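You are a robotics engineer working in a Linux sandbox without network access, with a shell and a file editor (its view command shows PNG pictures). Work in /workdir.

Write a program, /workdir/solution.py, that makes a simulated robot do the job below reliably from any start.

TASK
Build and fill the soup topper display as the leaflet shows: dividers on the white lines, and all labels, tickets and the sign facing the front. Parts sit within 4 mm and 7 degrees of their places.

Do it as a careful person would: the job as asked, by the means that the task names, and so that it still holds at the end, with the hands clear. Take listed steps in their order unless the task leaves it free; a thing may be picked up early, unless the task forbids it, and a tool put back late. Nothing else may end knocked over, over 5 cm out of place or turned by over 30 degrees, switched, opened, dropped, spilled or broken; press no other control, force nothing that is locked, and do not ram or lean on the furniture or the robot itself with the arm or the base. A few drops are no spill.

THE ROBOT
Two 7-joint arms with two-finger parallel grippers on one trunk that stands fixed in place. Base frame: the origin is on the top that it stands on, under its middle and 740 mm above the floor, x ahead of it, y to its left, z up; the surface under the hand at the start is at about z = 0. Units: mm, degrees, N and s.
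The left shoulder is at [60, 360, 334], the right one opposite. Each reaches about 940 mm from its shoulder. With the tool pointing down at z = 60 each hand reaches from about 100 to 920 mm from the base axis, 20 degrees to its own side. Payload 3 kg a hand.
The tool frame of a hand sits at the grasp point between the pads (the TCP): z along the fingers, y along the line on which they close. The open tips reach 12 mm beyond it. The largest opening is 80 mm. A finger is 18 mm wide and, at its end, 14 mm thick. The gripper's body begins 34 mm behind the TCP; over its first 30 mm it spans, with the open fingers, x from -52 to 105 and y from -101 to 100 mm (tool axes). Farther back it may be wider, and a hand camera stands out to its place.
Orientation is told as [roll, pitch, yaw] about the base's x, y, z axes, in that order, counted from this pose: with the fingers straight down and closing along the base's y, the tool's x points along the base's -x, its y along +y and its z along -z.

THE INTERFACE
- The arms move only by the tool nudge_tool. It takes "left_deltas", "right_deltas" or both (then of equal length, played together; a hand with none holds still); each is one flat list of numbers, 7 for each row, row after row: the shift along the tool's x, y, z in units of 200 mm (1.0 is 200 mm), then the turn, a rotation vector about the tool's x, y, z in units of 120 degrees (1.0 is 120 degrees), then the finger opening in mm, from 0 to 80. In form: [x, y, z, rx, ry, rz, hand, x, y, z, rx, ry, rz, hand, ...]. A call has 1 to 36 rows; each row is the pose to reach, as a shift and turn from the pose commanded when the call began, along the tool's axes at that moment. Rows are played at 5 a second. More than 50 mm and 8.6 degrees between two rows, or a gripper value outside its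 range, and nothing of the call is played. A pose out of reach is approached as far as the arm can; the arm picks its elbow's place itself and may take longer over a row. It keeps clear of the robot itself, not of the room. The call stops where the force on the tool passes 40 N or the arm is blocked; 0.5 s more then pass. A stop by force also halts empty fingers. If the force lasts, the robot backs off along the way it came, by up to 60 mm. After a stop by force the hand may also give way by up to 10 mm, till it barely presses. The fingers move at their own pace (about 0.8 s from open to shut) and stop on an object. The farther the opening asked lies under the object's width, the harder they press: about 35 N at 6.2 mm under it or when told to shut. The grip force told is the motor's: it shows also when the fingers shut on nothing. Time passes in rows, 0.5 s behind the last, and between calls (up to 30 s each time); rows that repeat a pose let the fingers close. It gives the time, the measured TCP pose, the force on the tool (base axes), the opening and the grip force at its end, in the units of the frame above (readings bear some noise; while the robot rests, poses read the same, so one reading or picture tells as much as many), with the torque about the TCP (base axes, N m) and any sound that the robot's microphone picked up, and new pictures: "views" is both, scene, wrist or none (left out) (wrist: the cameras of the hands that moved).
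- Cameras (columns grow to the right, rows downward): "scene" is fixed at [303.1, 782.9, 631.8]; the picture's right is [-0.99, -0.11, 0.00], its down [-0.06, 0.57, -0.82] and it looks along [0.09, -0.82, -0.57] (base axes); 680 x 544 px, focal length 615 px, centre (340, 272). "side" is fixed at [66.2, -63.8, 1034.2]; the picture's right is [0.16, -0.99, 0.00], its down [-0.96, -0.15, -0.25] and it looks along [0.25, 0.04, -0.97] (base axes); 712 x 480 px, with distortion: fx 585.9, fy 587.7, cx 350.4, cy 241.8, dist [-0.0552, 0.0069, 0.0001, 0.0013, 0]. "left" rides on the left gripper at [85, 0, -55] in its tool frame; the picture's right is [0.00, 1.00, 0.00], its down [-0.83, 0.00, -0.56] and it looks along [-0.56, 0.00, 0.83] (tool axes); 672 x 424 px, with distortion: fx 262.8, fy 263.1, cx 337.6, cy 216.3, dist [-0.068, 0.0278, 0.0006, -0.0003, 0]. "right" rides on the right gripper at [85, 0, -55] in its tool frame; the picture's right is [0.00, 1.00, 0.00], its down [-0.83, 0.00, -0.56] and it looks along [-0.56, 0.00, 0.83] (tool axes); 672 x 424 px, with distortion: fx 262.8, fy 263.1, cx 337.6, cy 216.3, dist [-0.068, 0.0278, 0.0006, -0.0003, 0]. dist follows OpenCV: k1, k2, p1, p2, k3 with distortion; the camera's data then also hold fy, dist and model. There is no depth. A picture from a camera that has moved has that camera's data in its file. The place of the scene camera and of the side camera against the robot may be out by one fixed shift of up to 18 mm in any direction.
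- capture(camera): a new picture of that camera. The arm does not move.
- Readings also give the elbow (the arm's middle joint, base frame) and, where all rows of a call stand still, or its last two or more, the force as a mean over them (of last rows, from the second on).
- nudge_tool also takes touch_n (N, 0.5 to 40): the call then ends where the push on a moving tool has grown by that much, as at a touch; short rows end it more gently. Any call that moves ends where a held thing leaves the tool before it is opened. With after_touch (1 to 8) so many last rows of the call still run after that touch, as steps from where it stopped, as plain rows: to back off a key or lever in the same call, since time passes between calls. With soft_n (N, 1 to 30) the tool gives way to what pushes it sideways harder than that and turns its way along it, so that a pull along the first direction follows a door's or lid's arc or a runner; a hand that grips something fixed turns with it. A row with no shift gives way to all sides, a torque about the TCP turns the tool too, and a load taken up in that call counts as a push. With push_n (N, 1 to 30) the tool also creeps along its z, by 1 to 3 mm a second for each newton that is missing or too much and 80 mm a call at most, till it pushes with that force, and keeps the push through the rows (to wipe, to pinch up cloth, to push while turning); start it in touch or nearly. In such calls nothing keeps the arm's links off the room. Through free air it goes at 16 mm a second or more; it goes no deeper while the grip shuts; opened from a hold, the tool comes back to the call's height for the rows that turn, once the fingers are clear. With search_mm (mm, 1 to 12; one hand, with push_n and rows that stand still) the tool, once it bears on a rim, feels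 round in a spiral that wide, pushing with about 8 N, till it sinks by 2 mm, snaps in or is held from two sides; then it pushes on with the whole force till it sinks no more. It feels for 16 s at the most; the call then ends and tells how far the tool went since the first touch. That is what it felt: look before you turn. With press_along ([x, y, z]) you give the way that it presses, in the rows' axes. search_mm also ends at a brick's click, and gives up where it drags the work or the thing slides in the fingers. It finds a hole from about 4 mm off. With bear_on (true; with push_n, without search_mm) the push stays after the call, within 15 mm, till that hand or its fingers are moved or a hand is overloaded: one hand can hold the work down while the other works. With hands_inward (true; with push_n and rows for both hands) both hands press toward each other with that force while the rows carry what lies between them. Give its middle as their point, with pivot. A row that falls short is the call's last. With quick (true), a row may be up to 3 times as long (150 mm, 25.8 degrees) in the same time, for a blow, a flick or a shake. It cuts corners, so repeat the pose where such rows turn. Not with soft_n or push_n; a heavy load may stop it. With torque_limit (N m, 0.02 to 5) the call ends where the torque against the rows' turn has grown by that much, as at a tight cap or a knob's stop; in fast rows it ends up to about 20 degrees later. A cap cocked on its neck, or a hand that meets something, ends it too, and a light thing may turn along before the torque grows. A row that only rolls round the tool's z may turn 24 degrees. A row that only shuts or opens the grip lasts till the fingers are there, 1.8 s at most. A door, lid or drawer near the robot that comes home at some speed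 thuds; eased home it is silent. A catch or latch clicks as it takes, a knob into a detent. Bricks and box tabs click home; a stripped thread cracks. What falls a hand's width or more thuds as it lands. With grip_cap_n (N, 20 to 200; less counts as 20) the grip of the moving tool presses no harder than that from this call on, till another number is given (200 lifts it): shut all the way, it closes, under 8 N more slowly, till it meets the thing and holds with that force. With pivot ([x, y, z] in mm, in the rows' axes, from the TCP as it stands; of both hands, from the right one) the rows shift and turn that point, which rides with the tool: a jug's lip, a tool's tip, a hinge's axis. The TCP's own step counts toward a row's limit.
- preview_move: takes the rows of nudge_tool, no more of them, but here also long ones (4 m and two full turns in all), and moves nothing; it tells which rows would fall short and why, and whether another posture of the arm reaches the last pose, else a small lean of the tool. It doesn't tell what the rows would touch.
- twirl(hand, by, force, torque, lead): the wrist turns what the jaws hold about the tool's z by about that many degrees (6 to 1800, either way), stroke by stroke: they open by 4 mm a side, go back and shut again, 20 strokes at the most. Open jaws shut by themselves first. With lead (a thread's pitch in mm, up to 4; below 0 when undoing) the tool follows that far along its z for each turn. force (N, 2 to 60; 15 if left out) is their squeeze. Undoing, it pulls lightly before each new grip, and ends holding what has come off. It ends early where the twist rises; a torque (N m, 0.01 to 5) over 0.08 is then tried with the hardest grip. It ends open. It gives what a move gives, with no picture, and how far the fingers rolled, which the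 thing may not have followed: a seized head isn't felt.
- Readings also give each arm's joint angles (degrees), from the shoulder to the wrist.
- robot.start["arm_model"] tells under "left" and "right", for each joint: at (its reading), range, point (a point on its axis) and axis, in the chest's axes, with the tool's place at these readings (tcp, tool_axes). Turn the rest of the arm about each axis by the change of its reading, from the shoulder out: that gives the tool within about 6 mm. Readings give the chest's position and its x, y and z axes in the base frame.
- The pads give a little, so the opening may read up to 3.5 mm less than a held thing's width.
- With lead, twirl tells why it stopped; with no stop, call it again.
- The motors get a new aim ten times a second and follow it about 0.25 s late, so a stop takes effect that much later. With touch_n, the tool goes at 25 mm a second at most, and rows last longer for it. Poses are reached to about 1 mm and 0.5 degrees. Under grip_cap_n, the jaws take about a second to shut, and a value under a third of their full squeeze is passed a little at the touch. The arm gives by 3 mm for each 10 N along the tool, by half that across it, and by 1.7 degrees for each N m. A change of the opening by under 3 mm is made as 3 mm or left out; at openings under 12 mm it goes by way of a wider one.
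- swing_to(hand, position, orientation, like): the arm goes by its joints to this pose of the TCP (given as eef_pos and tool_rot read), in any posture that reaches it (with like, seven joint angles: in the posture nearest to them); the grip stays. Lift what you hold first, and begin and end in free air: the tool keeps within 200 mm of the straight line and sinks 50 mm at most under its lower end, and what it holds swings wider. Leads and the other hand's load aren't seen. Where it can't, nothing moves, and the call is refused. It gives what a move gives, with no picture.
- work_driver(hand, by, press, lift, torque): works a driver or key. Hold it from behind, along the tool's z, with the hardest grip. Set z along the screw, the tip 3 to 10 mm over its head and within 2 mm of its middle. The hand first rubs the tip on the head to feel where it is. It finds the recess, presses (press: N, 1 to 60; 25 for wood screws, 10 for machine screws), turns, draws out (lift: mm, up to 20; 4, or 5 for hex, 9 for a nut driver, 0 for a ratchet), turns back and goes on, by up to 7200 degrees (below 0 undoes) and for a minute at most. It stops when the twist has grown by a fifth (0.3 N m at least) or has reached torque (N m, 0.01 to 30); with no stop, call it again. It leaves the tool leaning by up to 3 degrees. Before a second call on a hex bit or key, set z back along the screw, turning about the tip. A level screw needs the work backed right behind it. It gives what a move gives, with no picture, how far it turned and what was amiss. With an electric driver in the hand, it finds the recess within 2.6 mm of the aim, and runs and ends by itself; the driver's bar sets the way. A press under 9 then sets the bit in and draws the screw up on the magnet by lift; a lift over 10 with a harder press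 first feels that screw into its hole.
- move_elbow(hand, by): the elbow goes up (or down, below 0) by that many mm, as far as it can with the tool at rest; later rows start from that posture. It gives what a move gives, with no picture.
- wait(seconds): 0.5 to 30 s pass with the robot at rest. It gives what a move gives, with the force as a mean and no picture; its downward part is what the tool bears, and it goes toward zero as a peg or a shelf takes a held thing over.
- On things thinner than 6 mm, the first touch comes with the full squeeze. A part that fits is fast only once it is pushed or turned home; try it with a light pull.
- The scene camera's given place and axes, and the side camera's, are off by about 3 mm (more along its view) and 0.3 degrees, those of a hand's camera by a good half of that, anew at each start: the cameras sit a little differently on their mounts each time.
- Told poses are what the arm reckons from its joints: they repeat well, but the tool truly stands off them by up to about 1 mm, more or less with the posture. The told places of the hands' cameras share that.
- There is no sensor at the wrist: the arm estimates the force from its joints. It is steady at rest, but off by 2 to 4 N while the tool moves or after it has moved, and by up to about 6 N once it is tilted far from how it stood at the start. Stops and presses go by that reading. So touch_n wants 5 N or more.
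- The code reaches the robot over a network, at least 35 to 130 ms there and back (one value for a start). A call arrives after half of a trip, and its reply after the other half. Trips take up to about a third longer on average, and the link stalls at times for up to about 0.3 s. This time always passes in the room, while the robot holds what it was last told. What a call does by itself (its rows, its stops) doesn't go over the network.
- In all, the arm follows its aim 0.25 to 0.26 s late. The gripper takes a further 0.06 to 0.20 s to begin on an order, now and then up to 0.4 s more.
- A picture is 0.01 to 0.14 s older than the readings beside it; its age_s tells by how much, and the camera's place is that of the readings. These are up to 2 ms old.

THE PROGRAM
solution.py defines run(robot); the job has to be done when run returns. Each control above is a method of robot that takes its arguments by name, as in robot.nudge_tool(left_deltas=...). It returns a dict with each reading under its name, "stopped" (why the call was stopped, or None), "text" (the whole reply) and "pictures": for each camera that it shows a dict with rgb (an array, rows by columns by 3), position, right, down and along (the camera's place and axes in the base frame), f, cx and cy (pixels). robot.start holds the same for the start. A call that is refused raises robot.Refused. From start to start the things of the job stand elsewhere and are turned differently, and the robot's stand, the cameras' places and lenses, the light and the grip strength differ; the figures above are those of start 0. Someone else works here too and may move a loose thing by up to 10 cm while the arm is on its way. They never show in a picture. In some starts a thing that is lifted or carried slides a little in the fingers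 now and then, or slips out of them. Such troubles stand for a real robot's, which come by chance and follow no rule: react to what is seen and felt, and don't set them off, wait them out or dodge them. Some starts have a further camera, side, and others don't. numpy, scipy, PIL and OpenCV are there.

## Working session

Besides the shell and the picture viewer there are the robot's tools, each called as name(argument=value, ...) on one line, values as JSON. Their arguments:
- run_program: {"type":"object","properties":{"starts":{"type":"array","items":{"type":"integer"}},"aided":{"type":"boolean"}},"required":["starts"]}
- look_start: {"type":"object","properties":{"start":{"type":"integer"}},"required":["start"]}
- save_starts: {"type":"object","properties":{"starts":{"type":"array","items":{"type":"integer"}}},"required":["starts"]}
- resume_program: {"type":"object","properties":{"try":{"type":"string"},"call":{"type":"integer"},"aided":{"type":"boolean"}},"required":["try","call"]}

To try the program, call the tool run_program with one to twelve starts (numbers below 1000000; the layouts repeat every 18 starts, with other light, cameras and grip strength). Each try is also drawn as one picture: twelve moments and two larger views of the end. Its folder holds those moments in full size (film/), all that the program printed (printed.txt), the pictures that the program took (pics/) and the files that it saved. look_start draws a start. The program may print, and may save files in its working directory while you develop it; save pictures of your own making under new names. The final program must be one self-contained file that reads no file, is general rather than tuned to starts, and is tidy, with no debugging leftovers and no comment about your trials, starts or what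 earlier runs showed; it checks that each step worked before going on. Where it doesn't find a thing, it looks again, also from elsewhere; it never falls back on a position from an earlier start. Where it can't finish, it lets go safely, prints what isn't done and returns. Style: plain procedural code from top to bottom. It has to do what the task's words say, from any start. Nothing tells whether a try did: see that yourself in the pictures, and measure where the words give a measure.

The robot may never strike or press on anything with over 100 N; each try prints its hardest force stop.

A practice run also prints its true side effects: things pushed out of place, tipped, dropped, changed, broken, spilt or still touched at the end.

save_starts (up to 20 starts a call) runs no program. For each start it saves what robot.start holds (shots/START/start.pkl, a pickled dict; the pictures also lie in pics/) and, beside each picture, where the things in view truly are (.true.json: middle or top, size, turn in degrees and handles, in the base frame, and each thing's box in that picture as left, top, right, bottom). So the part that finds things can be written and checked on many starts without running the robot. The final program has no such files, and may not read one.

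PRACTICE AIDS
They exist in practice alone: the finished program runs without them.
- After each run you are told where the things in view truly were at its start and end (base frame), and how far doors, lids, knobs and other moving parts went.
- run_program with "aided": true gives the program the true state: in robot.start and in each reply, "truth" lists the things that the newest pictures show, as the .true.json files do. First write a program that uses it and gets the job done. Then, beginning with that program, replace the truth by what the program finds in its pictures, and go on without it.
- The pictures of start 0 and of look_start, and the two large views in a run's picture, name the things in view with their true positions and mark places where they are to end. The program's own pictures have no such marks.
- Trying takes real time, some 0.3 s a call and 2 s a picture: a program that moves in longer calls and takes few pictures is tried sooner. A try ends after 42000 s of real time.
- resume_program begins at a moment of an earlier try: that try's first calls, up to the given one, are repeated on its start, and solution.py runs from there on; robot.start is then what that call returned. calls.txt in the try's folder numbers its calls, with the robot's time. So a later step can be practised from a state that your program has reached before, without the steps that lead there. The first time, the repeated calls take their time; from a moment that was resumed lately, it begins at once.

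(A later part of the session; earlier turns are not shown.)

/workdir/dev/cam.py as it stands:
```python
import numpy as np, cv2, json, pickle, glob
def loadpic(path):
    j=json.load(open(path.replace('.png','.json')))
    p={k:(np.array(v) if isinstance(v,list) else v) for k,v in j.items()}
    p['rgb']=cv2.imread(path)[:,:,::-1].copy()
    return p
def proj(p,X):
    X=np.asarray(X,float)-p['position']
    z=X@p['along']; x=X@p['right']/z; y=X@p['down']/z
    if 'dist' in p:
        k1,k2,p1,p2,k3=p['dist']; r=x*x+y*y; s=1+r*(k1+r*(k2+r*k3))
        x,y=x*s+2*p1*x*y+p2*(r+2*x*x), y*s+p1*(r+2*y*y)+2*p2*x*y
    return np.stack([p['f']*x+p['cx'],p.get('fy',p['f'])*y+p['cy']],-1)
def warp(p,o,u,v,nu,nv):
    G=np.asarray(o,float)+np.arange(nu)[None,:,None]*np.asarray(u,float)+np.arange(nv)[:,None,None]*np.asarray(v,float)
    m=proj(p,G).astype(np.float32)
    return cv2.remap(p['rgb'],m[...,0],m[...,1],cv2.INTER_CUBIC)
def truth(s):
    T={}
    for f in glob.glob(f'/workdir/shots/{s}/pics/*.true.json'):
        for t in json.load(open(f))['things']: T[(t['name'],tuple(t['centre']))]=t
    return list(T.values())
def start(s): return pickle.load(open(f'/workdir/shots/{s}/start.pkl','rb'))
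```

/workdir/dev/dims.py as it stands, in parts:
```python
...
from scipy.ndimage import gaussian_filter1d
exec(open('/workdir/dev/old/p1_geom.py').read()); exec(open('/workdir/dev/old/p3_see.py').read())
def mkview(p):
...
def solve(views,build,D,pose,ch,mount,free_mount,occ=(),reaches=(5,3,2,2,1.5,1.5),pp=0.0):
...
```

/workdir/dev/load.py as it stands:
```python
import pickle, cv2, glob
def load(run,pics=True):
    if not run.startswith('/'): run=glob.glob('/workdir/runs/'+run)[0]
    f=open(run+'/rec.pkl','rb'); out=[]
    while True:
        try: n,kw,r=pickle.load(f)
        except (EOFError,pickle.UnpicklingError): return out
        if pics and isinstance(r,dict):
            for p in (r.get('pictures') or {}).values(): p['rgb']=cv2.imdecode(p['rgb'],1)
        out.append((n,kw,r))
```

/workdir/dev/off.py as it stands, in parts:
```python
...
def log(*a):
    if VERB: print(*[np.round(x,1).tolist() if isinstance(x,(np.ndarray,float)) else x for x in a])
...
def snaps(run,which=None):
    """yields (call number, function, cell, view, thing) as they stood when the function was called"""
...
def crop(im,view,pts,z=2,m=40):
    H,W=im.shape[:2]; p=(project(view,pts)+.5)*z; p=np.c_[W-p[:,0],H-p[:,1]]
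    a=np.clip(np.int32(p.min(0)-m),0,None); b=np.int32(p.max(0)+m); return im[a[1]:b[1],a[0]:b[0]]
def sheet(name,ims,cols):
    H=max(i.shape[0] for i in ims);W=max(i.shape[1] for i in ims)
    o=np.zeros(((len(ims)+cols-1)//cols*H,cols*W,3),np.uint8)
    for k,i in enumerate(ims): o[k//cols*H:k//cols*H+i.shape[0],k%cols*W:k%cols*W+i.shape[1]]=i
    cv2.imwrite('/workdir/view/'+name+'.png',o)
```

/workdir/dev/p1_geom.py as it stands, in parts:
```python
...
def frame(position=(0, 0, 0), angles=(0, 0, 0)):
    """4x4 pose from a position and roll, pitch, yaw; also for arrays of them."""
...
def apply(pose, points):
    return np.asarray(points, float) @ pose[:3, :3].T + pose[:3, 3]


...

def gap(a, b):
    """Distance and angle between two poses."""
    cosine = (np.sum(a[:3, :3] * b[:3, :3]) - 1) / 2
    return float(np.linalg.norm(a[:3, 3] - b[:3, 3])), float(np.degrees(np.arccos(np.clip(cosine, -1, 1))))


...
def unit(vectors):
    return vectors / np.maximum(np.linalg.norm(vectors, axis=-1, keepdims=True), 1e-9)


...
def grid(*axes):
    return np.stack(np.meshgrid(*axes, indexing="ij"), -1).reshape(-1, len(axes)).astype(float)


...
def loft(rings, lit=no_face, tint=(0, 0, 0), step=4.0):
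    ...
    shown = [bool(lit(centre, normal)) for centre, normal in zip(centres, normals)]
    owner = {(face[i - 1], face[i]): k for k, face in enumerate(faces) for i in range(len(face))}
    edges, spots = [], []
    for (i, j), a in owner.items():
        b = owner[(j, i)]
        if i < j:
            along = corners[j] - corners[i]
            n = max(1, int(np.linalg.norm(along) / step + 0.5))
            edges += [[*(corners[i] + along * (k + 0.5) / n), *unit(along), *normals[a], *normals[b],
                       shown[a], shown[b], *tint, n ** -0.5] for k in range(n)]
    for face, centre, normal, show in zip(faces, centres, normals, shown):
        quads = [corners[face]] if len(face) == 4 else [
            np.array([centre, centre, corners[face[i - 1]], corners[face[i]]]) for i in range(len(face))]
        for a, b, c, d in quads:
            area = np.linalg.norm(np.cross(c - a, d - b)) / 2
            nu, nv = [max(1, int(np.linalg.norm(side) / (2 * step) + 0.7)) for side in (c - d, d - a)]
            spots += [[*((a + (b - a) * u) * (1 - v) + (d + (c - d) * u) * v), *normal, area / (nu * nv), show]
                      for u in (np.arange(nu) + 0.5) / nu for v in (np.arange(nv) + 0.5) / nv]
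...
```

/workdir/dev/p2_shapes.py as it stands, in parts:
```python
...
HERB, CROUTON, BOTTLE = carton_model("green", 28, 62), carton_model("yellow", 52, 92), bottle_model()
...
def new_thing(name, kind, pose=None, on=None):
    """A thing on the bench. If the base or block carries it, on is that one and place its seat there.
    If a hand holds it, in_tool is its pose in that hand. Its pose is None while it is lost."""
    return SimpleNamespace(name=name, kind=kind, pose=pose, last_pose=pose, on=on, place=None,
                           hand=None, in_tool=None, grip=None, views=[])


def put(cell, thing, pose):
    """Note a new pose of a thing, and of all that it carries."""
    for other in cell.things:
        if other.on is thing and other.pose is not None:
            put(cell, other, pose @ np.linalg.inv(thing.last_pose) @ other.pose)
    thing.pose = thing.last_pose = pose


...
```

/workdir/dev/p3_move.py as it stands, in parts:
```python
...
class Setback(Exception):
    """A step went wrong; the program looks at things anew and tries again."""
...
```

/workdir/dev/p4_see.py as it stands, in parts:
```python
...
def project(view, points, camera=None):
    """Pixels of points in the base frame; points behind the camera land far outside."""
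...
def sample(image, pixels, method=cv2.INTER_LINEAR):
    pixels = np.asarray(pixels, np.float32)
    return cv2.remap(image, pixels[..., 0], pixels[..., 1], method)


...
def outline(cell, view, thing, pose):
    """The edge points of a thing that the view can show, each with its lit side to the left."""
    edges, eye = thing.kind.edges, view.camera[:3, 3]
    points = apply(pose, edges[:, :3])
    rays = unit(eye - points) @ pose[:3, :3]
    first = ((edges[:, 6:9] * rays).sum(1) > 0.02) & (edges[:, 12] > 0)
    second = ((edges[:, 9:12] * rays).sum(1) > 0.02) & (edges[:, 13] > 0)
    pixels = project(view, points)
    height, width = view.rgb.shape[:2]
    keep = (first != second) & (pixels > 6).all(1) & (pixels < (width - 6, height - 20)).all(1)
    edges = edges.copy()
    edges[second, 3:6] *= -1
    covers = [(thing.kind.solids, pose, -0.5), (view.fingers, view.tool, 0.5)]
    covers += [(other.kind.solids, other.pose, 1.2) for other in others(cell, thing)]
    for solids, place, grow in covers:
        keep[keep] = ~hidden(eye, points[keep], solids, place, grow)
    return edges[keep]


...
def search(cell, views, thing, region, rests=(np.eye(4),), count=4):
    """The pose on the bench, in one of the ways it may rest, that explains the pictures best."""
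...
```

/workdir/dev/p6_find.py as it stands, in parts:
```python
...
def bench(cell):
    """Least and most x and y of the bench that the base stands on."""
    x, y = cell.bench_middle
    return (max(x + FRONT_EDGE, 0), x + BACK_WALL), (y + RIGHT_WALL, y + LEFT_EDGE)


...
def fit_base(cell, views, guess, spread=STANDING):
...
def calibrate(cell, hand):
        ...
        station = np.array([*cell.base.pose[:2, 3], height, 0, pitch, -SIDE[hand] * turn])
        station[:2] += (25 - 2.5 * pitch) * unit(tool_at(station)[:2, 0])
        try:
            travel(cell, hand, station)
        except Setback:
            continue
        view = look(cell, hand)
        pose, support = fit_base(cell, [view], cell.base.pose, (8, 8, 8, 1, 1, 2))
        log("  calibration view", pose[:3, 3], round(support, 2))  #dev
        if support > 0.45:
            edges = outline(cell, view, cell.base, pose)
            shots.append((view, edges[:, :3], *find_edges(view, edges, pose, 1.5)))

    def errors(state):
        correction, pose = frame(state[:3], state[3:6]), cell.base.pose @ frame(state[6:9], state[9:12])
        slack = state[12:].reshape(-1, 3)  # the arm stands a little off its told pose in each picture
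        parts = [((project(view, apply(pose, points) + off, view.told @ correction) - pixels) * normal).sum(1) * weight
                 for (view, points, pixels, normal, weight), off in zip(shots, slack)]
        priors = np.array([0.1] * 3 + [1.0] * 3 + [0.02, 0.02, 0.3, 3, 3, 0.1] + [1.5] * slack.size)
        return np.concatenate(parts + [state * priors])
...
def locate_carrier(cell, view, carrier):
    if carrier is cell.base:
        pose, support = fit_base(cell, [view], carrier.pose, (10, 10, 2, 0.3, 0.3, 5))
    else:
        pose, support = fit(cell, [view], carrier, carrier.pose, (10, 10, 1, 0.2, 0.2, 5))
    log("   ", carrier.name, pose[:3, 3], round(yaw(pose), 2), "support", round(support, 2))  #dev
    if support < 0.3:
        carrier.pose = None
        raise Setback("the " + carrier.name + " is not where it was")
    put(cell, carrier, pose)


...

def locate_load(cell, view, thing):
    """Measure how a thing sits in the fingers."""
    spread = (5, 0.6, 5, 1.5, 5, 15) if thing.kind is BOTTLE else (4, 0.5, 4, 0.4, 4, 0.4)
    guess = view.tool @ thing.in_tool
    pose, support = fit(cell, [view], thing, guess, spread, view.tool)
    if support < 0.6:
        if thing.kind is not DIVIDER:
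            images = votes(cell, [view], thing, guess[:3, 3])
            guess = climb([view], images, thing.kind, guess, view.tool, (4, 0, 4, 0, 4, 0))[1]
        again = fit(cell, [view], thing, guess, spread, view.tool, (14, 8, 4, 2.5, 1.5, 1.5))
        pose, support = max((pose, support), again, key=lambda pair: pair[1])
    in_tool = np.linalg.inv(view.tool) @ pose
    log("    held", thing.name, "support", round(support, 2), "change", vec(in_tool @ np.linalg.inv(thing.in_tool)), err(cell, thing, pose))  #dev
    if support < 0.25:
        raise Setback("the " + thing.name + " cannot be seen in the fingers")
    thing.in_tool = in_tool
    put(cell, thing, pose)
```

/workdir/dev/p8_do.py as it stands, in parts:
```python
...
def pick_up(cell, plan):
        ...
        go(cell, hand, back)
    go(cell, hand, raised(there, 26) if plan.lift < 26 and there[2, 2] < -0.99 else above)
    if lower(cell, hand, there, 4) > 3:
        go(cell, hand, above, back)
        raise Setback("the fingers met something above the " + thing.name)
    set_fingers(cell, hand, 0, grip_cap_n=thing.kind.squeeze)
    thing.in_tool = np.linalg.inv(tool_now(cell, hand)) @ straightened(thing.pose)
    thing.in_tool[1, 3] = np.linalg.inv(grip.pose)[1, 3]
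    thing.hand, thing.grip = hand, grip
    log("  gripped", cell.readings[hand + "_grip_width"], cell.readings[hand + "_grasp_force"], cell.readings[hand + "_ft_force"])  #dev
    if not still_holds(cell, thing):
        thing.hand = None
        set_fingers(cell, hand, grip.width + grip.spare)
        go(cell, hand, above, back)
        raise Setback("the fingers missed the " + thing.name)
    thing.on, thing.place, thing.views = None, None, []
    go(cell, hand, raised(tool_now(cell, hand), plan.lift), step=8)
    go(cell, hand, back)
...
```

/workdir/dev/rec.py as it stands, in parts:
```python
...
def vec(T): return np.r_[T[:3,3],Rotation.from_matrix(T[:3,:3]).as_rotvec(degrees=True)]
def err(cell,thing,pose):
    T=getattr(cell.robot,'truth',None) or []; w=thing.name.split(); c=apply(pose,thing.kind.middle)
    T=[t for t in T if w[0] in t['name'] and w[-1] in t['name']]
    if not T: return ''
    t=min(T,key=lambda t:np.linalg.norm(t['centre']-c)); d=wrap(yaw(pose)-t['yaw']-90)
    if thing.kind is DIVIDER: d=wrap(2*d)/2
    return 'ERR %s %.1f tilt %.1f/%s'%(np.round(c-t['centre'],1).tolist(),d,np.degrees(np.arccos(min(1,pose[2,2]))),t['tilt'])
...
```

View /workdir/view/a.png

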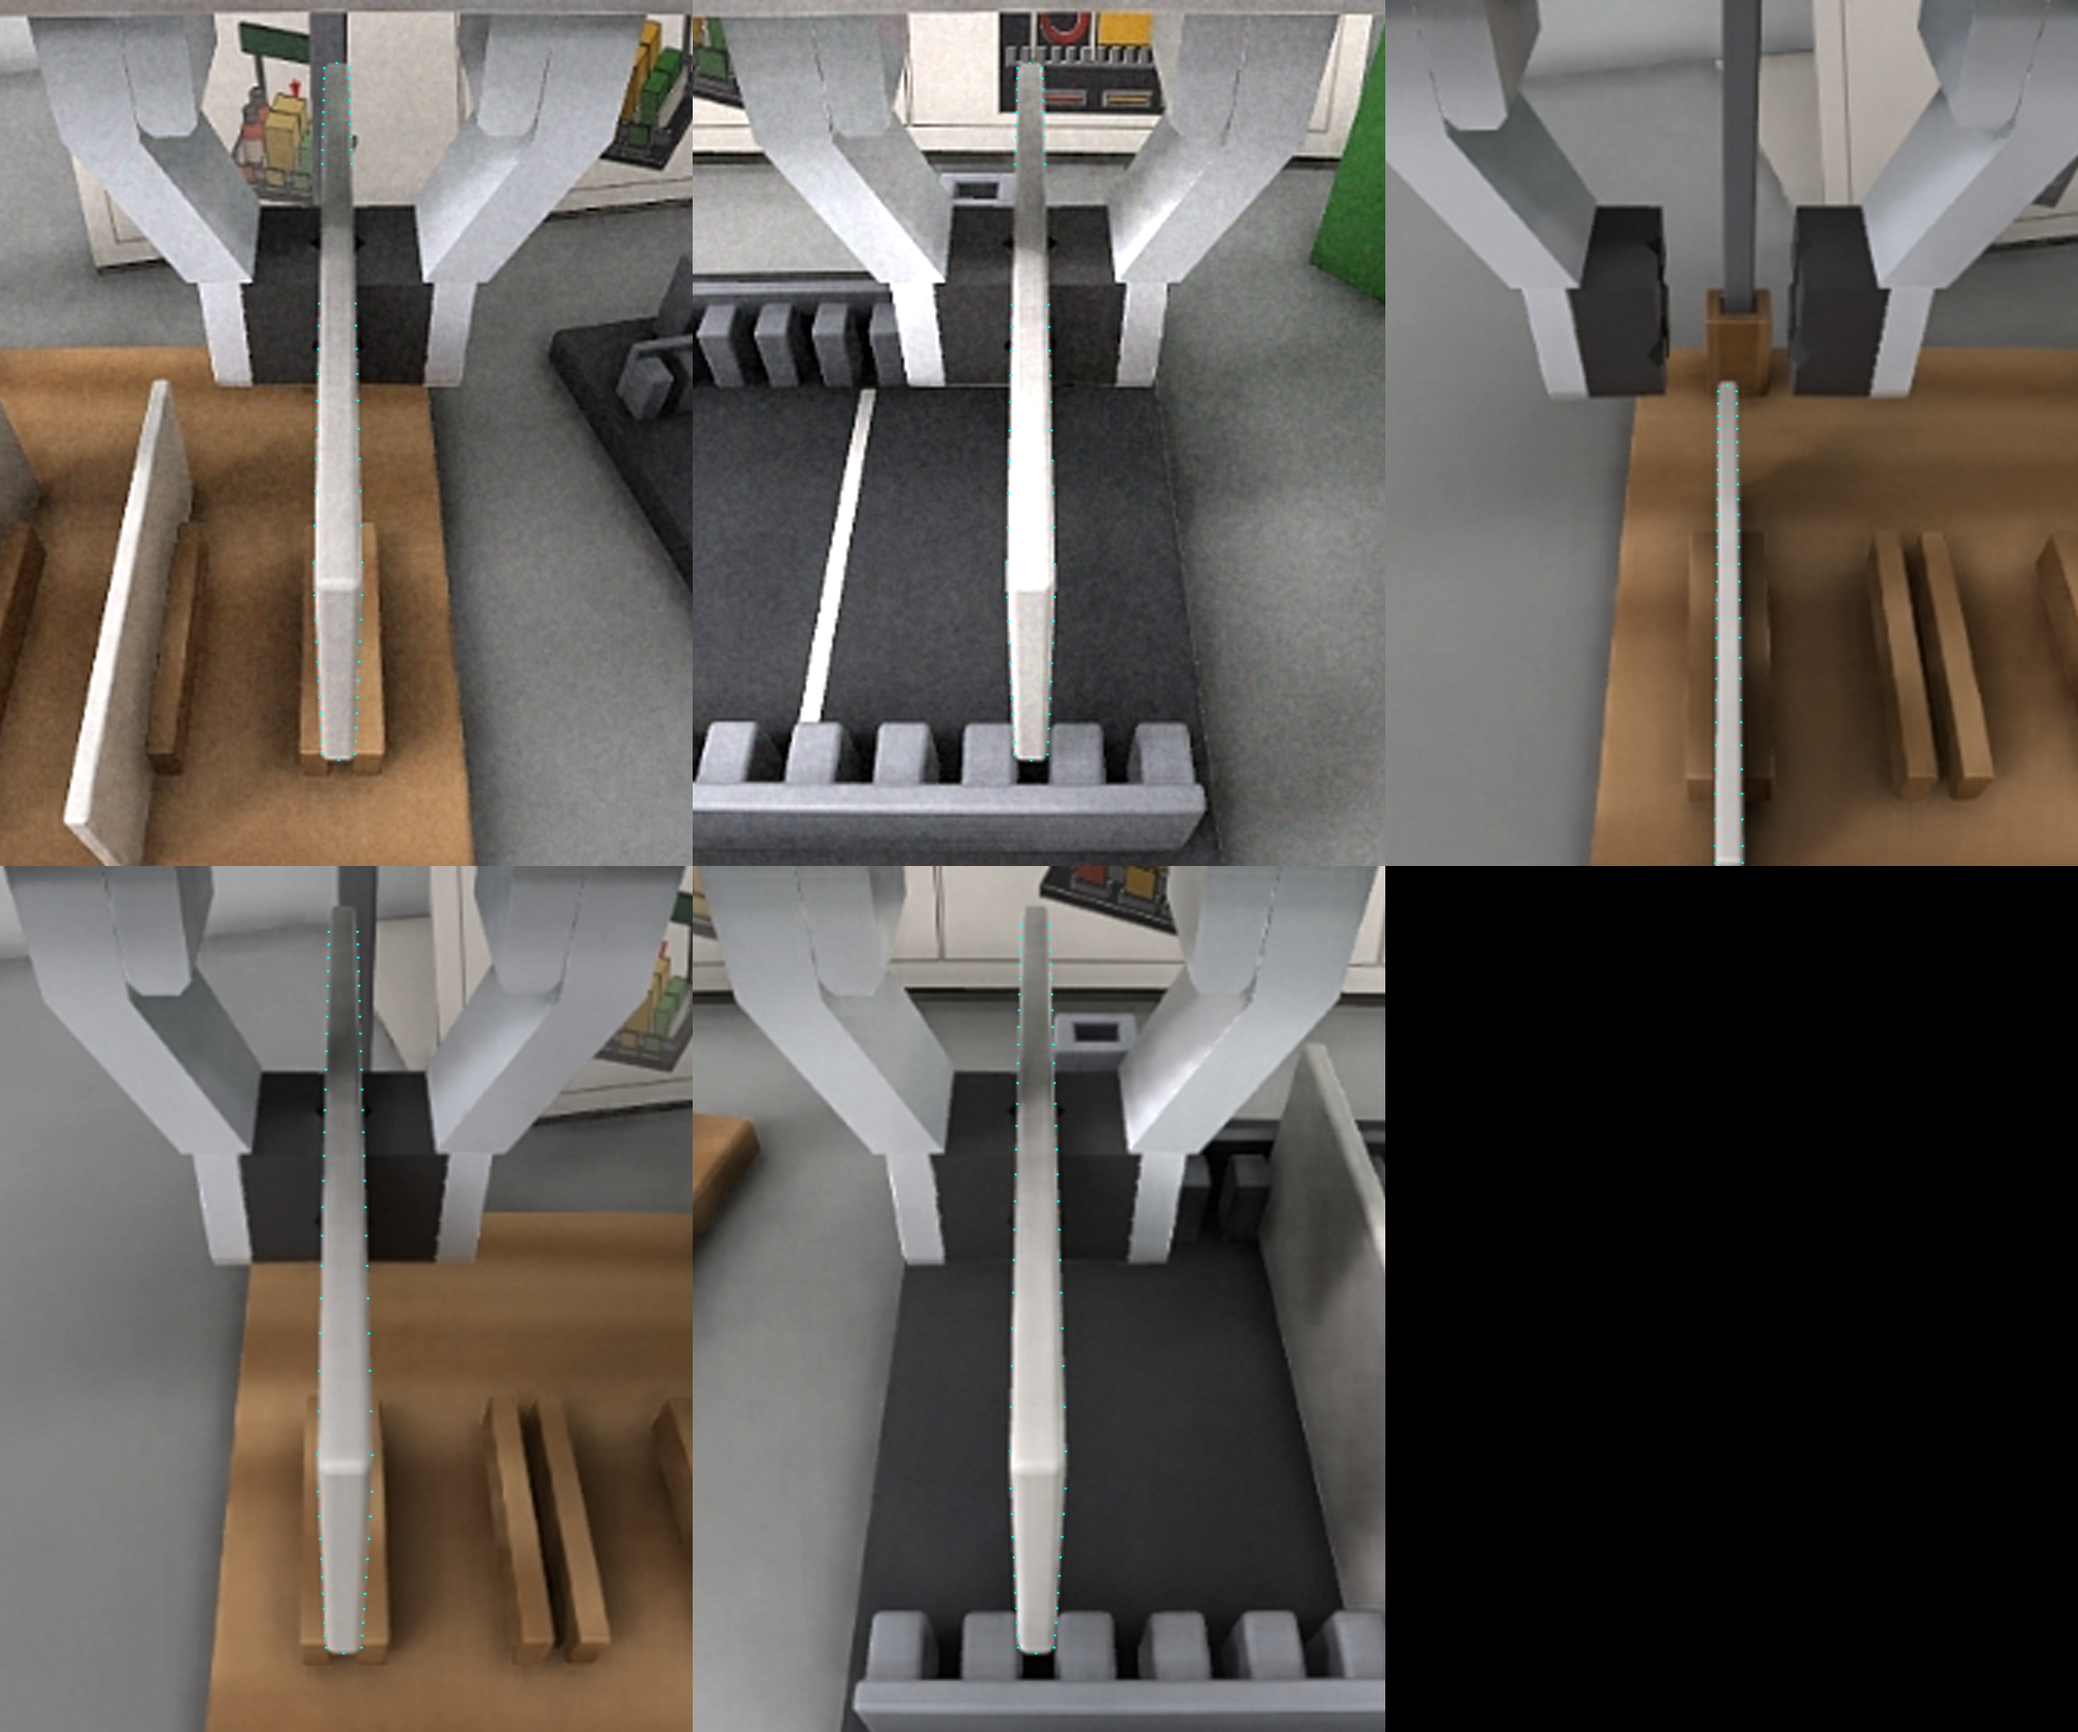

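```bash
cd /workdir && python3 - <<'E'
import re
def sub(f,a,b,n=1):
    s=open('dev/'+f).read(); assert s.count(a)>=1,(f,a); assert n==0 or s.count(a)==n,(f,a,s.count(a)); open('dev/'+f,'w').write(s.replace(a,b))
open('dev/ed.py','w').write('''def sub(f,a,b,n=1):
    s=open('/workdir/dev/'+f).read(); assert s.count(a)>=1,(f,a); assert n==0 or s.count(a)==n,(f,a,s.count(a)); open('/workdir/dev/'+f,'w').write(s.replace(a,b))
def func(f,name,new):
    import re
    s=open('/workdir/dev/'+f).read(); m=re.search(r'^def '+name+r'\\(.*?(?=^\\S|\\Z)',s[s.index('def '+name+'('):],re.S|re.M); a=s.index('def '+name+'(')
    body=s[a:]; k=re.search(r'\\n\\n\\n(?=\\S)',body); end=a+k.start() if k else len(s.rstrip('\\n'))
    open('/workdir/dev/'+f,'w').write(s[:a]+new.strip('\\n')+s[end:])
''')
import sys; sys.path.insert(0,'dev')
from ed import *
sub('p1_geom.py','''            edges += [[*(corners[i] + along * (k + 0.5) / n), *unit(along), *normals[a], *normals[b],
                       shown[a], shown[b], *tint, n ** -0.5] for k in range(n)]''','''            shares = (0.35, 0.45, 0.55, 0.65) if count == 4 and n == 1 else (np.arange(n) + 0.5) / n
            edges += [[*(corners[i] + along * share), *unit(along), *normals[a], *normals[b],
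                       shown[a], shown[b], *tint, len(shares) ** -0.5] for share in shares]''')
sub('p4_see.py','''    """The edge points of a thing that the view can show, each with its lit side to the left."""''','''    """The edge points of a thing that the view can show, each with its lit side to the left.

    Of a held thing, which is close to the camera, the creases between its faces count too."""''')
sub('p4_see.py','''    keep = (first != second) & (pixels > 6)''','''    crease = first & second & ((edges[:, 6:9] * edges[:, 9:12]).sum(1) < 0.5) & (thing.hand is not None)
    keep = ((first != second) | crease) & (pixels > 6)''')
func('p4_see.py','find_edges','''
def edge_normals(view, edges, pose):
    points = apply(pose, edges[:, :3])
    pixels = project(view, points)
    along = unit(project(view, points + 0.1 * edges[:, 3:6] @ pose[:3, :3].T) - pixels)
    return pixels, along, np.c_[-along[:, 1], along[:, 0]]


def edge_strength(view, edges, pose, offsets, either):
    """How strong an edge there is at each offset, in half pixels, across each edge point.

    With either, an edge that is darker on its lit side counts too."""
    pixels, along, normal = edge_normals(view, edges, pose)
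    lines = pixels[:, None] + normal[:, None] * offsets[None, :, None]
    image = view.rgb * view.gain
    profile = sum(sample(image, lines + k * along[:, None], cv2.INTER_CUBIC) for k in (-1, 0, 1)) / 3
    slope = -2 * gaussian_filter1d((profile * edges[:, None, 14:17]).sum(-1), 1.2, axis=1, order=1)
    return pixels, normal, np.maximum(slope, -0.6 * slope) if either else slope


def find_edges(view, edges, pose, reach, either=False):
    """Search across each edge point; gives the pixels found, the normals there and their weights."""
    offsets = np.arange(-reach - 2, reach + 2.01, 0.5)
    pixels, normal, slope = edge_strength(view, edges, pose, offsets, either)
    best = (slope * np.exp(-0.5 * (offsets / reach) ** 2))[:, 4:-4].argmax(1) + 4
    before, peak, after = [slope[np.arange(len(edges)), best + k] for k in (-1, 0, 1)]
    offset = offsets[best] + 0.25 * (before - after) / np.minimum(before - 2 * peak + after, -1e-6)
    weight = np.where((peak > 0.025) & (peak >= before) & (peak >= after), np.minimum(peak / 0.1, 1), 0)
    return pixels + normal * np.clip(offset, -reach - 1, reach + 1)[:, None], normal, weight
''')
func('p4_see.py','fit','''
def fit(cell, views, thing, guess, spread, anchor=None, reaches=(6, 4, 2.5, 1.5, 1.5), start=np.zeros(6)):
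    """Fit a thing's edges to the pictures; gives its pose and the share of its edges that were found.

    spread tells how far it may be from the guess, along and about the axes of the anchor.
    A seventh unknown is by how many pixels blur makes the lit faces swell."""
    anchor = frame(guess[:3, 3]) if anchor is None else anchor
    local = np.linalg.inv(anchor) @ guess
    state, prior, support = np.r_[start, 0.0], 1 / np.square([*spread, 0.5]), 0.0
    for k, reach in enumerate(reaches):
        trials = state[:6] + np.r_[np.zeros((1, 6)), 0.01 * np.eye(6)]
        trials = anchor @ frame(trials[:, :3], trials[:, 3:]) @ local
        if k % 2 == 0:
            outlines = [(view, outline(cell, view, thing, trials[0])) for view in views]
            outlines = [(view, edges) for view, edges in outlines if len(edges)]
        if sum(len(edges) for _, edges in outlines) < 6:
            return guess, 0.0
        errors, weights = [], []
        for view, edges in outlines:
            pixels, normal, weight = find_edges(view, edges, trials[0], reach, thing.hand is not None)
            errors.append([((project(view, apply(trial, edges[:, :3])) - pixels) * normal).sum(1) for trial in trials])
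            weights.append(weight)
        errors, weights = np.hstack(errors), np.concatenate(weights)
        slopes = np.c_[(errors[1:] - errors[0]).T / 0.01, np.ones(len(weights))]
        errors, step = errors[0] + state[6], np.zeros(7)
        for scale in (reach, reach / 2, reach / 4, reach / 4):
            trust = weights / (1 + ((errors + slopes @ step) / scale) ** 2) / 0.5 ** 2
            step = -np.linalg.solve(slopes.T * trust @ slopes + np.diag(prior), slopes.T * trust @ errors + prior * state)
        state += step
        worth = np.concatenate([edges[:, 17] for _, edges in outlines])
        support = worth[(weights > 0) & (np.abs(errors + slopes @ step) < 1)].sum() / worth.sum()
    fit.swell = state[6]  #dev
    return anchor @ frame(state[:3], state[3:6]) @ local, support


def best_shifts(cell, view, thing, guess, anchor, axes):
    """For a grid of shifts and turns about the anchor's axes: how well the edges then meet the picture's."""
    edges, offsets, moves = outline(cell, view, thing, guess), np.arange(-60, 60.1, 0.5), grid(*axes)
    if len(edges) < 6:
        return moves[:1]
    pixels, normal, slope = edge_strength(view, edges, guess, offsets, True)
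    strength = gaussian_filter1d(np.minimum(slope / 0.08, 1), 2.5, axis=1) * edges[:, 17:]
    poses = anchor @ frame(moves[:, :3], moves[:, 3:]) @ np.linalg.inv(anchor) @ guess
    moved = project(view, edges[:, :3] @ poses[:, :3, :3].transpose(0, 2, 1) + poses[:, None, :3, 3])
    index = np.clip(np.round(2 * (((moved - pixels) * normal).sum(-1) - offsets[0])), 0, len(offsets) - 1)
    scores = strength[np.arange(len(edges)), index.astype(int)].sum(1)
    best = []
    for _ in range(3):
        best.append(moves[np.argmax(scores)])
        scores[np.linalg.norm(moves - best[-1], axis=1) < 3] = 0
    return best
''')
func('p6_find.py','locate_load','''
def locate_load(cell, view, thing):
    """Measure how a thing sits in the fingers: as it was taken, unless the picture clearly tells of a slide."""
    guess, spin = view.tool @ thing.taken, 12 if thing.kind is BOTTLE else 0.2
    pose, support = fit(cell, [view], thing, guess, (0.15, 0.5, 0.15, 0.2, 0.1, spin), view.tool, (3, 2, 1.5))
    steps = np.arange(-9, 9.1)
    slid, better = max((fit(cell, [view], thing, guess, (3, 0.5, 3, 0.4, 3, spin), view.tool, (3, 2, 1.5), start)
                        for start in best_shifts(cell, view, thing, guess, view.tool, (steps, [0], steps, [0], steps, [0]))),
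                       key=lambda pair: pair[1])
    log("    held", thing.name, "%.2f %.2f" % (support, better), vec(np.linalg.inv(view.tool) @ pose @ np.linalg.inv(thing.taken)), vec(np.linalg.inv(view.tool) @ slid @ np.linalg.inv(thing.taken)), err(cell, thing, pose), err(cell, thing, slid))  #dev
    if better > support + 0.06:
        pose, support, thing.taken = slid, better, np.linalg.inv(view.tool) @ slid
    if support < 0.25:
        raise Setback("the " + thing.name + " cannot be seen in the fingers")
    thing.in_tool = np.linalg.inv(view.tool) @ pose
    put(cell, thing, pose)
''')
sub('p2_shapes.py','hand=None, in_tool=None, grip=None','hand=None, in_tool=None, taken=None, grip=None')
sub('p8_do.py','''    thing.hand, thing.grip = hand, grip
''','''    thing.hand, thing.grip, thing.taken = hand, grip, thing.in_tool
''')
sub('p6_find.py','''    if carrier is cell.base:
        pose, support = fit_base(cell, [view], carrier.pose, (10, 10, 2, 0.3, 0.3, 5))
    else:
        pose, support = fit(cell, [view], carrier, carrier.pose, (10, 10, 1, 0.2, 0.2, 5))
''','''    if carrier is cell.base:
        pose, support = fit_base(cell, [view], level(carrier.pose), (10, 10, 0.2, 0.1, 0.1, 5))
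    else:
        pose, support = fit(cell, [view], carrier, level(carrier.pose), (10, 10, 0.05, 0.03, 0.03, 5))
''')
sub('p6_find.py','round(support, 2))  #dev\n    if support < 0.3:','"%.2f swell %.2f" % (support, fit.swell))  #dev\n    if support < 0.3:')
sub('p1_geom.py','''def gap(a, b):''','''def level(pose):
    """The pose set flat on the bench."""
    return frame((*pose[:2, 3], 0), (0, 0, np.degrees(np.arctan2(pose[1, 0], pose[0, 0]))))


def gap(a, b):''')
E
cat > dev/t7.py <<'E'
from off import *
VERB=True
import off; off.VERB=True
first={}
for n,f,cell,v,t in snaps(sys.argv[1],sys.argv[2] if len(sys.argv)>2 else None):
    k=[o is t for o in cell.things].index(True)
    if f=='locate_load' and t.taken is None: t.taken=first.setdefault(k,t.in_tool)
    print(n,end=' '); t0=time.time()
    try: globals()[f](cell,v,t)
    except Setback as e: print(e)
print(time.time()-t0)
E
python3 dev/t7.py 008_start7 | cut -c1-220
```

```text
28     block [399.6, 239.4, -0.0] -12.9 support 0.90 swell -0.59
    divider [386.3, 178.0, 9.9] -12.8 support 1.0 ERR [0.3, -0.0, -0.1] 0.2 tilt 0.1/0
34     held divider 0.80 0.86 [-0.0, 0.1, 0.0, 0.1, -0.0, -0.3] [-0.1, 0.1, 0.3, 0.1, -0.5, -0.3] ERR [0.7, -0.0, -0.1] 0.4 tilt 0.5/1 ERR [0.9, -0.1, -0.4] 0.4 tilt 0.2/1
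37     held divider 0.84 0.89 [-0.1, 0.0, -0.0, 0.1, -0.0, -0.2] [0.1, 0.0, -0.2, 0.1, -0.7, -0.2] ERR [0.5, -0.1, 0.2] 0.4 tilt 1.6/2 ERR [0.5, -0.1, 0.4] 0.4 tilt 0.9/2
41     held divider 0.89 0.94 [0.1, -0.0, 0.1, 0.1, -0.1, -0.1] [-0.1, 0.0, 0.3, 0.1, -0.5, -0.2] ERR [0.3, -0.2, 0.1] -0.1 tilt 1.0/1 ERR [0.6, -0.1, -0.0] -0.1 tilt 0.6/1
45     held divider 0.82 0.86 [-0.1, 0.0, -0.0, 0.1, -0.0, -0.2] [0.1, 0.0, -0.2, 0.1, -0.9, -0.2] ERR [0.1, -0.1, 0.3] 0.3 tilt 1.4/1 ERR [0.1, -0.1, 0.6] 0.3 tilt 0.5/1
49     held divider 0.74 0.87 [-0.1, 0.0, -0.0, 0.1, -0.0, -0.2] [-0.2, 0.0, 0.5, 0.2, -0.7, -0.2] ERR [0.2, -0.0, 0.4] 0.2 tilt 1.6/1 ERR [0.5, -0.0, -0.1] 0.3 tilt 1.0/1
51     held divider 0.80 0.92 [-0.1, 0.0, -0.0, 0.1, -0.0, -0.2] [-0.1, 0.0, 0.2, 0.2, -0.8, -0.2] ERR [0.5, -0.5, 0.8] -0.3 tilt 1.3/1 ERR [0.7, -0.5, 0.6] -0.3 tilt 0.6/1
57     base [417.9, 8.2, -0.3] -0.0 support 0.77 swell -0.13
    divider [419.2, -63.6, 11.5] 0.2 support 1.0 ERR [1.2, 0.3, -0.5] 0.2 tilt 0.3/0
60     block [400.0, 239.6, -0.0] -12.9 support 0.76 swell -0.52
    divider [395.8, 219.0, 9.9] -12.8 support 1.0 ERR [0.8, -0.1, -0.1] 0.2 tilt 0.1/0
66     held divider 0.77 0.88 [0.1, 0.0, 0.1, 0.0, 0.0, 0.0] [0.5, 0.0, -0.3, 0.0, -0.6, 0.0] ERR [0.9, -0.5, 0.2] 0.2 tilt 0.5/0 ERR [0.6, -0.5, 0.6] 0.2 tilt 0.5/0
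69     held divider 0.62 0.94 [0.0, 0.0, 0.0, 0.0, -0.0, -0.0] [0.6, 0.0, -0.5, 0.1, -0.7, 0.0] ERR [0.9, -0.1, 0.0] 0.2 tilt 1.0/1 ERR [0.4, -0.1, 0.5] 0.2 tilt 0.4/1
75     base [418.2, 8.2, -0.3] -0.0 support 0.81 swell -0.17
    divider [419.3, -28.0, 11.5] 0.1 support 1.0 ERR [1.4, 0.0, -0.5] 0.1 tilt 0.1/0
78     block [399.7, 240.2, -0.0] -12.9 support 0.33 swell -0.62
    divider [405.0, 260.7, 9.8] -12.8 support 1.0 ERR [1.0, -0.4, -0.2] 0.2 tilt 0.3/0
84     held divider 0.63 0.74 [0.2, -0.0, 0.1, 0.0, 0.0, -0.0] [0.8, -0.1, -0.9, 0.0, -0.5, 0.0] ERR [2.1, 0.1, -1.7] 0.3 tilt 0.1/0 ERR [1.5, 0.2, -0.7] 0.2 tilt 0.5/0
87     held divider 0.64 0.84 [0.1, -0.0, 0.0, -0.0, 0.0, 0.0] [0.7, -0.1, -0.9, 0.0, -0.5, 0.1] ERR [1.4, -0.3, -1.2] -0.1 tilt 1.3/1 ERR [0.9, -0.4, -0.3] -0.1 tilt 0.8/1
89     held divider 0.83 0.91 [0.3, -0.0, 0.2, -0.0, -0.0, 0.0] [1.1, -0.0, -1.2, -0.0, -0.5, 0.0] ERR [1.6, -0.5, -1.3] -0.1 tilt 1.2/1 ERR [0.9, -0.5, 0.1] -0.1 tilt 0.9/1
95     base [417.9, 7.9, -0.2] -0.0 support 0.79 swell -0.14
    divider [418.3, 32.1, 11.6] 0.1 support 1.0 ERR [1.3, 0.2, -0.4] 0.1 tilt 0.2/0
110     block [399.8, 241.1, -0.0] -13.0 support 0.61 swell -0.59
    divider [414.6, 302.2, 9.8] -12.9 support 0.6 ERR [0.6, 0.1, -0.2] 0.1 tilt 0.4/0
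116     held divider 0.48 0.81 [0.0, -0.2, 0.0, -0.2, 0.0, 0.4] [1.9, -0.2, -1.0, -0.3, -0.4, 0.4] ERR [1.2, -0.1, -1.6] -0.4 tilt 0.3/0 ERR [-0.5, 0.3, -0.6] -0.4 tilt 0.6/0
119     held divider 0.45 0.60 [0.0, -0.1, 0.0, -0.1, -0.0, 0.2] [4.1, -0.1, -0.2, -0.1, 3.2, 0.3] ERR [1.7, 0.5, -1.0] -0.1 tilt 1.6/2 ERR [-3.0, 0.5, -0.6] -0.2 tilt 4.8/2
121     held divider 0.47 0.54 [0.1, -0.1, 0.0, -0.2, -0.0, 0.2] [2.0, -0.1, -2.2, -0.3, -1.4, 0.2] ERR [2.1, 0.0, -1.1] -0.5 tilt 1.8/2 ERR [0.5, -0.0, 1.2] -0.6 tilt 0.6/2
125     held divider 0.33 0.46 [0.0, -0.1, -0.0, -0.1, 0.0, 0.2] [1.6, -0.0, -0.9, -0.3, 1.1, 0.1] ERR [2.1, -0.2, -1.5] -0.1 tilt 1.6/2 ERR [0.2, -0.1, -0.6] 0.0 tilt 2.7/2
129     held divider 0.44 0.61 [0.1, -0.1, 0.0, -0.2, -0.0, 0.2] [3.8, 0.0, -0.9, -0.4, 2.3, 0.1] ERR [1.9, -0.1, -1.0] -0.4 tilt 1.8/2 ERR [-2.3, 0.1, 0.1] -0.3 tilt 4.1/2
133     held divider 0.37 0.45 [0.0, -0.0, -0.0, -0.2, 0.0, 0.1] [1.5, -0.0, -1.8, -0.3, 0.1, 0.1] ERR [2.3, -0.0, -1.3] -0.3 tilt 1.8/2 ERR [0.8, 0.0, 0.6] -0.4 tilt 1.9/2
135     held divider 0.31 0.53 [-0.0, 0.0, -0.0, -0.2, 0.0, 0.1] [2.1, -0.2, -1.8, -0.3, 0.9, 0.4] ERR [2.3, 0.2, -1.7] -0.3 tilt 3.4/3 ERR [0.1, 0.1, 0.3] -0.5 tilt 4.3/3
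139     held divider 0.34 0.59 [-0.0, -0.2, -0.0, -0.2, 0.0, 0.4] [2.9, -0.2, -0.8, -0.4, 0.9, 0.4] ERR [2.1, 0.3, -1.4] -0.7 tilt 4.0/4 ERR [-1.0, 0.4, -0.3] -0.7 tilt 4.9/4
141     held divider 0.33 0.44 [-0.0, -0.2, -0.0, -0.2, 0.0, 0.3] [2.1, -0.1, -1.4, -0.4, -0.8, 0.3] ERR [2.1, 0.4, -0.8] -0.1 tilt 2.6/2 ERR [0.2, 0.5, 0.7] -0.1 tilt 1.7/2
145     held divider 0.28 0.38 [0.0, -0.1, -0.0, -0.0, 0.0, 0.2] [2.2, -0.2, -1.2, -0.3, -0.6, 0.3] ERR [1.3, -0.3, -0.9] -0.4 tilt 2.1/2 ERR [-0.7, -0.3, 0.4] -0.6 tilt 1.5/2
147     held divider 0.29 0.65 [-0.0, -0.0, -0.0, -0.1, 0.0, 0.2] [3.0, -0.1, -0.7, -0.3, 0.9, 0.3] ERR [2.2, 0.3, -1.4] 0.1 tilt 2.1/2 ERR [-1.0, 0.3, -0.6] -0.0 tilt 3.0/2
151     held divider 0.21 0.65 [0.0, 0.0, -0.0, -0.0, 0.0, 0.1] [3.5, -0.0, -0.5, -0.3, 1.5, 0.2] ERR [1.7, -0.1, -0.9] 0.2 tilt 2.2/1 ERR [-2.1, -0.2, -0.3] 0.1 tilt 3.6/1
153     held divider 0.26 0.49 [0.0, 0.0, -0.0, -0.1, 0.0, 0.1] [2.4, -0.1, -1.0, -0.3, -0.5, 0.2] ERR [2.0, 0.0, -1.6] -0.3 tilt 3.3/2 ERR [-0.2, 0.0, -0.4] -0.4 tilt 2.8/2
157     held divider 0.33 0.59 [0.0, -0.0, 0.0, -0.1, 0.0, 0.2] [1.6, -0.1, -1.3, -0.3, -0.8, 0.3] ERR [1.7, -0.5, -1.5] 0.0 tilt 3.2/2 ERR [0.3, -0.5, -0.1] -0.1 tilt 2.3/2
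159     held divider 0.43 0.72 [-0.0, -0.2, -0.0, -0.3, 0.0, 0.5] [3.1, -0.2, -1.1, -0.3, -0.3, 0.4] ERR [1.8, -0.4, -1.8] -0.7 tilt 3.9/2 ERR [-1.1, -0.3, -0.5] -0.7 tilt 3.6/2
163     held divider 0.45 0.44 [-0.0, -0.2, -0.0, -0.3, 0.0, 0.4] [1.9, -0.1, -1.4, -0.5, -2.5, 0.3] ERR [1.3, -0.0, -1.5] -0.4 tilt 3.7/2 ERR [0.1, 0.2, 0.1] -0.2 tilt 1.2/2
165     held divider 0.35 0.51 [0.0, -0.2, -0.0, -0.2, 0.0, 0.4] [1.9, -0.2, -1.6, -0.4, -0.9, 0.4] ERR [2.1, 0.4, -1.5] -0.7 tilt 4.7/3 ERR [0.5, 0.5, 0.2] -0.7 tilt 3.7/3
169     held divider 0.21 0.56 [0.0, -0.1, -0.0, -0.1, 0.0, 0.1] [1.6, -0.1, -0.9, -0.4, -1.0, 0.3] ERR [1.1, 0.0, -1.6] 0.1 tilt 3.9/2 ERR [-0.3, 0.0, -0.6] -0.1 tilt 2.9/2
171     held divider 0.40 0.65 [-0.0, -0.1, -0.0, -0.2, 0.0, 0.3] [2.4, -0.2, -1.8, -0.3, -2.3, 0.4] ERR [1.3, 0.3, -1.8] -0.6 tilt 4.6/3 ERR [-0.4, 0.3, 0.1] -0.7 tilt 2.2/3
173     held divider 0.40 0.57 [-0.0, -0.2, -0.0, -0.2, 0.0, 0.4] [2.1, -0.1, -1.8, -0.3, -2.6, 0.3] ERR [1.7, -0.2, -1.0] -0.2 tilt 5.3/3 ERR [0.3, -0.1, 0.9] -0.1 tilt 2.6/3
175     held divider 0.33 0.74 [0.0, -0.0, 0.0, -0.2, 0.0, 0.2] [3.2, -0.2, -1.1, -0.3, -0.5, 0.4] ERR [2.0, -0.1, -1.6] -0.5 tilt 4.2/2 ERR [-0.9, -0.2, -0.3] -0.7 tilt 3.7/2
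0.09295988082885742
```

```bash
cd /workdir && cat > dev/t6.py <<'E'
from off import *
import off; off.VERB=True
ims=[]; first={}
def show(cell,v,t,z=3):
    im=cv2.resize(np.clip((v.rgb*v.gain)[...,::-1]*100,0,255).astype(np.uint8),None,fx=z,fy=z,interpolation=cv2.INTER_CUBIC)
    for th in [t]+([t.on] if t.on else []):
        e=outline(cell,v,th,th.pose)
        if not len(e): continue
        q,nrm,w=find_edges(v,e,th.pose,1.5,th.hand is not None); p=project(v,apply(th.pose,e[:,:3])); ok=(w>0)&(np.linalg.norm(q-p,axis=1)<1)
        for a,o in zip(p,ok): cv2.circle(im,tuple(np.int32(((a+.5)*z-.5)*16)),22,(0,255,0) if o else (0,0,255),-1,cv2.LINE_AA,4)
    return im[::-1,::-1].copy()
for n,f,cell,v,t in snaps(sys.argv[1]):
    k=[o is t for o in cell.things].index(True)
    if f=='locate_load' and t.taken is None: t.taken=first.setdefault(k,t.in_tool)
    if str(n) in sys.argv[2:]:
        old=t.pose; on=t.on
        try: globals()[f](cell,v,t)
        except Setback as e: print(e); t.pose=old
        im=crop(show(cell,v,t),v,apply(t.pose,t.kind.cloud),3,120); cv2.putText(im,str(n),(5,25),0,0.8,(0,255,255),2); ims.append(im[:1000,:900])
sheet('a',ims,min(len(ims),max(1,1900//max(i.shape[1] for i in ims))))
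E
rm -f view/a.png; cd dev; python3 t6.py 008_start7 110 116 119 125 151 | cut -c1-200
```

```text
    block [399.8, 241.1, -0.0] -13.0 support 0.61 swell -0.59
    divider [414.6, 302.2, 9.8] -12.9 support 0.6 ERR [0.6, 0.1, -0.2] 0.1 tilt 0.4/0
    held divider 0.48 0.81 [0.0, -0.2, 0.0, -0.2, 0.0, 0.4] [1.9, -0.2, -1.0, -0.3, -0.4, 0.4] ERR [1.2, -0.1, -1.6] -0.4 tilt 0.3/0 ERR [-0.5, 0.3, -0.6] -0.4 tilt 0.6/0
    held divider 0.45 0.60 [0.0, -0.1, 0.0, -0.1, -0.0, 0.2] [4.1, -0.1, -0.2, -0.1, 3.2, 0.3] ERR [1.7, 0.5, -1.0] -0.1 tilt 1.6/2 ERR [-3.0, 0.5, -0.6] -0.2 tilt 4.8/2
    held divider 0.33 0.46 [0.0, -0.1, -0.0, -0.1, 0.0, 0.2] [1.6, -0.0, -0.9, -0.3, 1.1, 0.1] ERR [2.1, -0.2, -1.5] -0.1 tilt 1.6/2 ERR [0.2, -0.1, -0.6] 0.0 tilt 2.7/2
    held divider 0.21 0.65 [0.0, 0.0, -0.0, -0.0, 0.0, 0.1] [3.5, -0.0, -0.5, -0.3, 1.5, 0.2] ERR [1.7, -0.1, -0.9] 0.2 tilt 2.2/1 ERR [-2.1, -0.2, -0.3] 0.1 tilt 3.6/1
```

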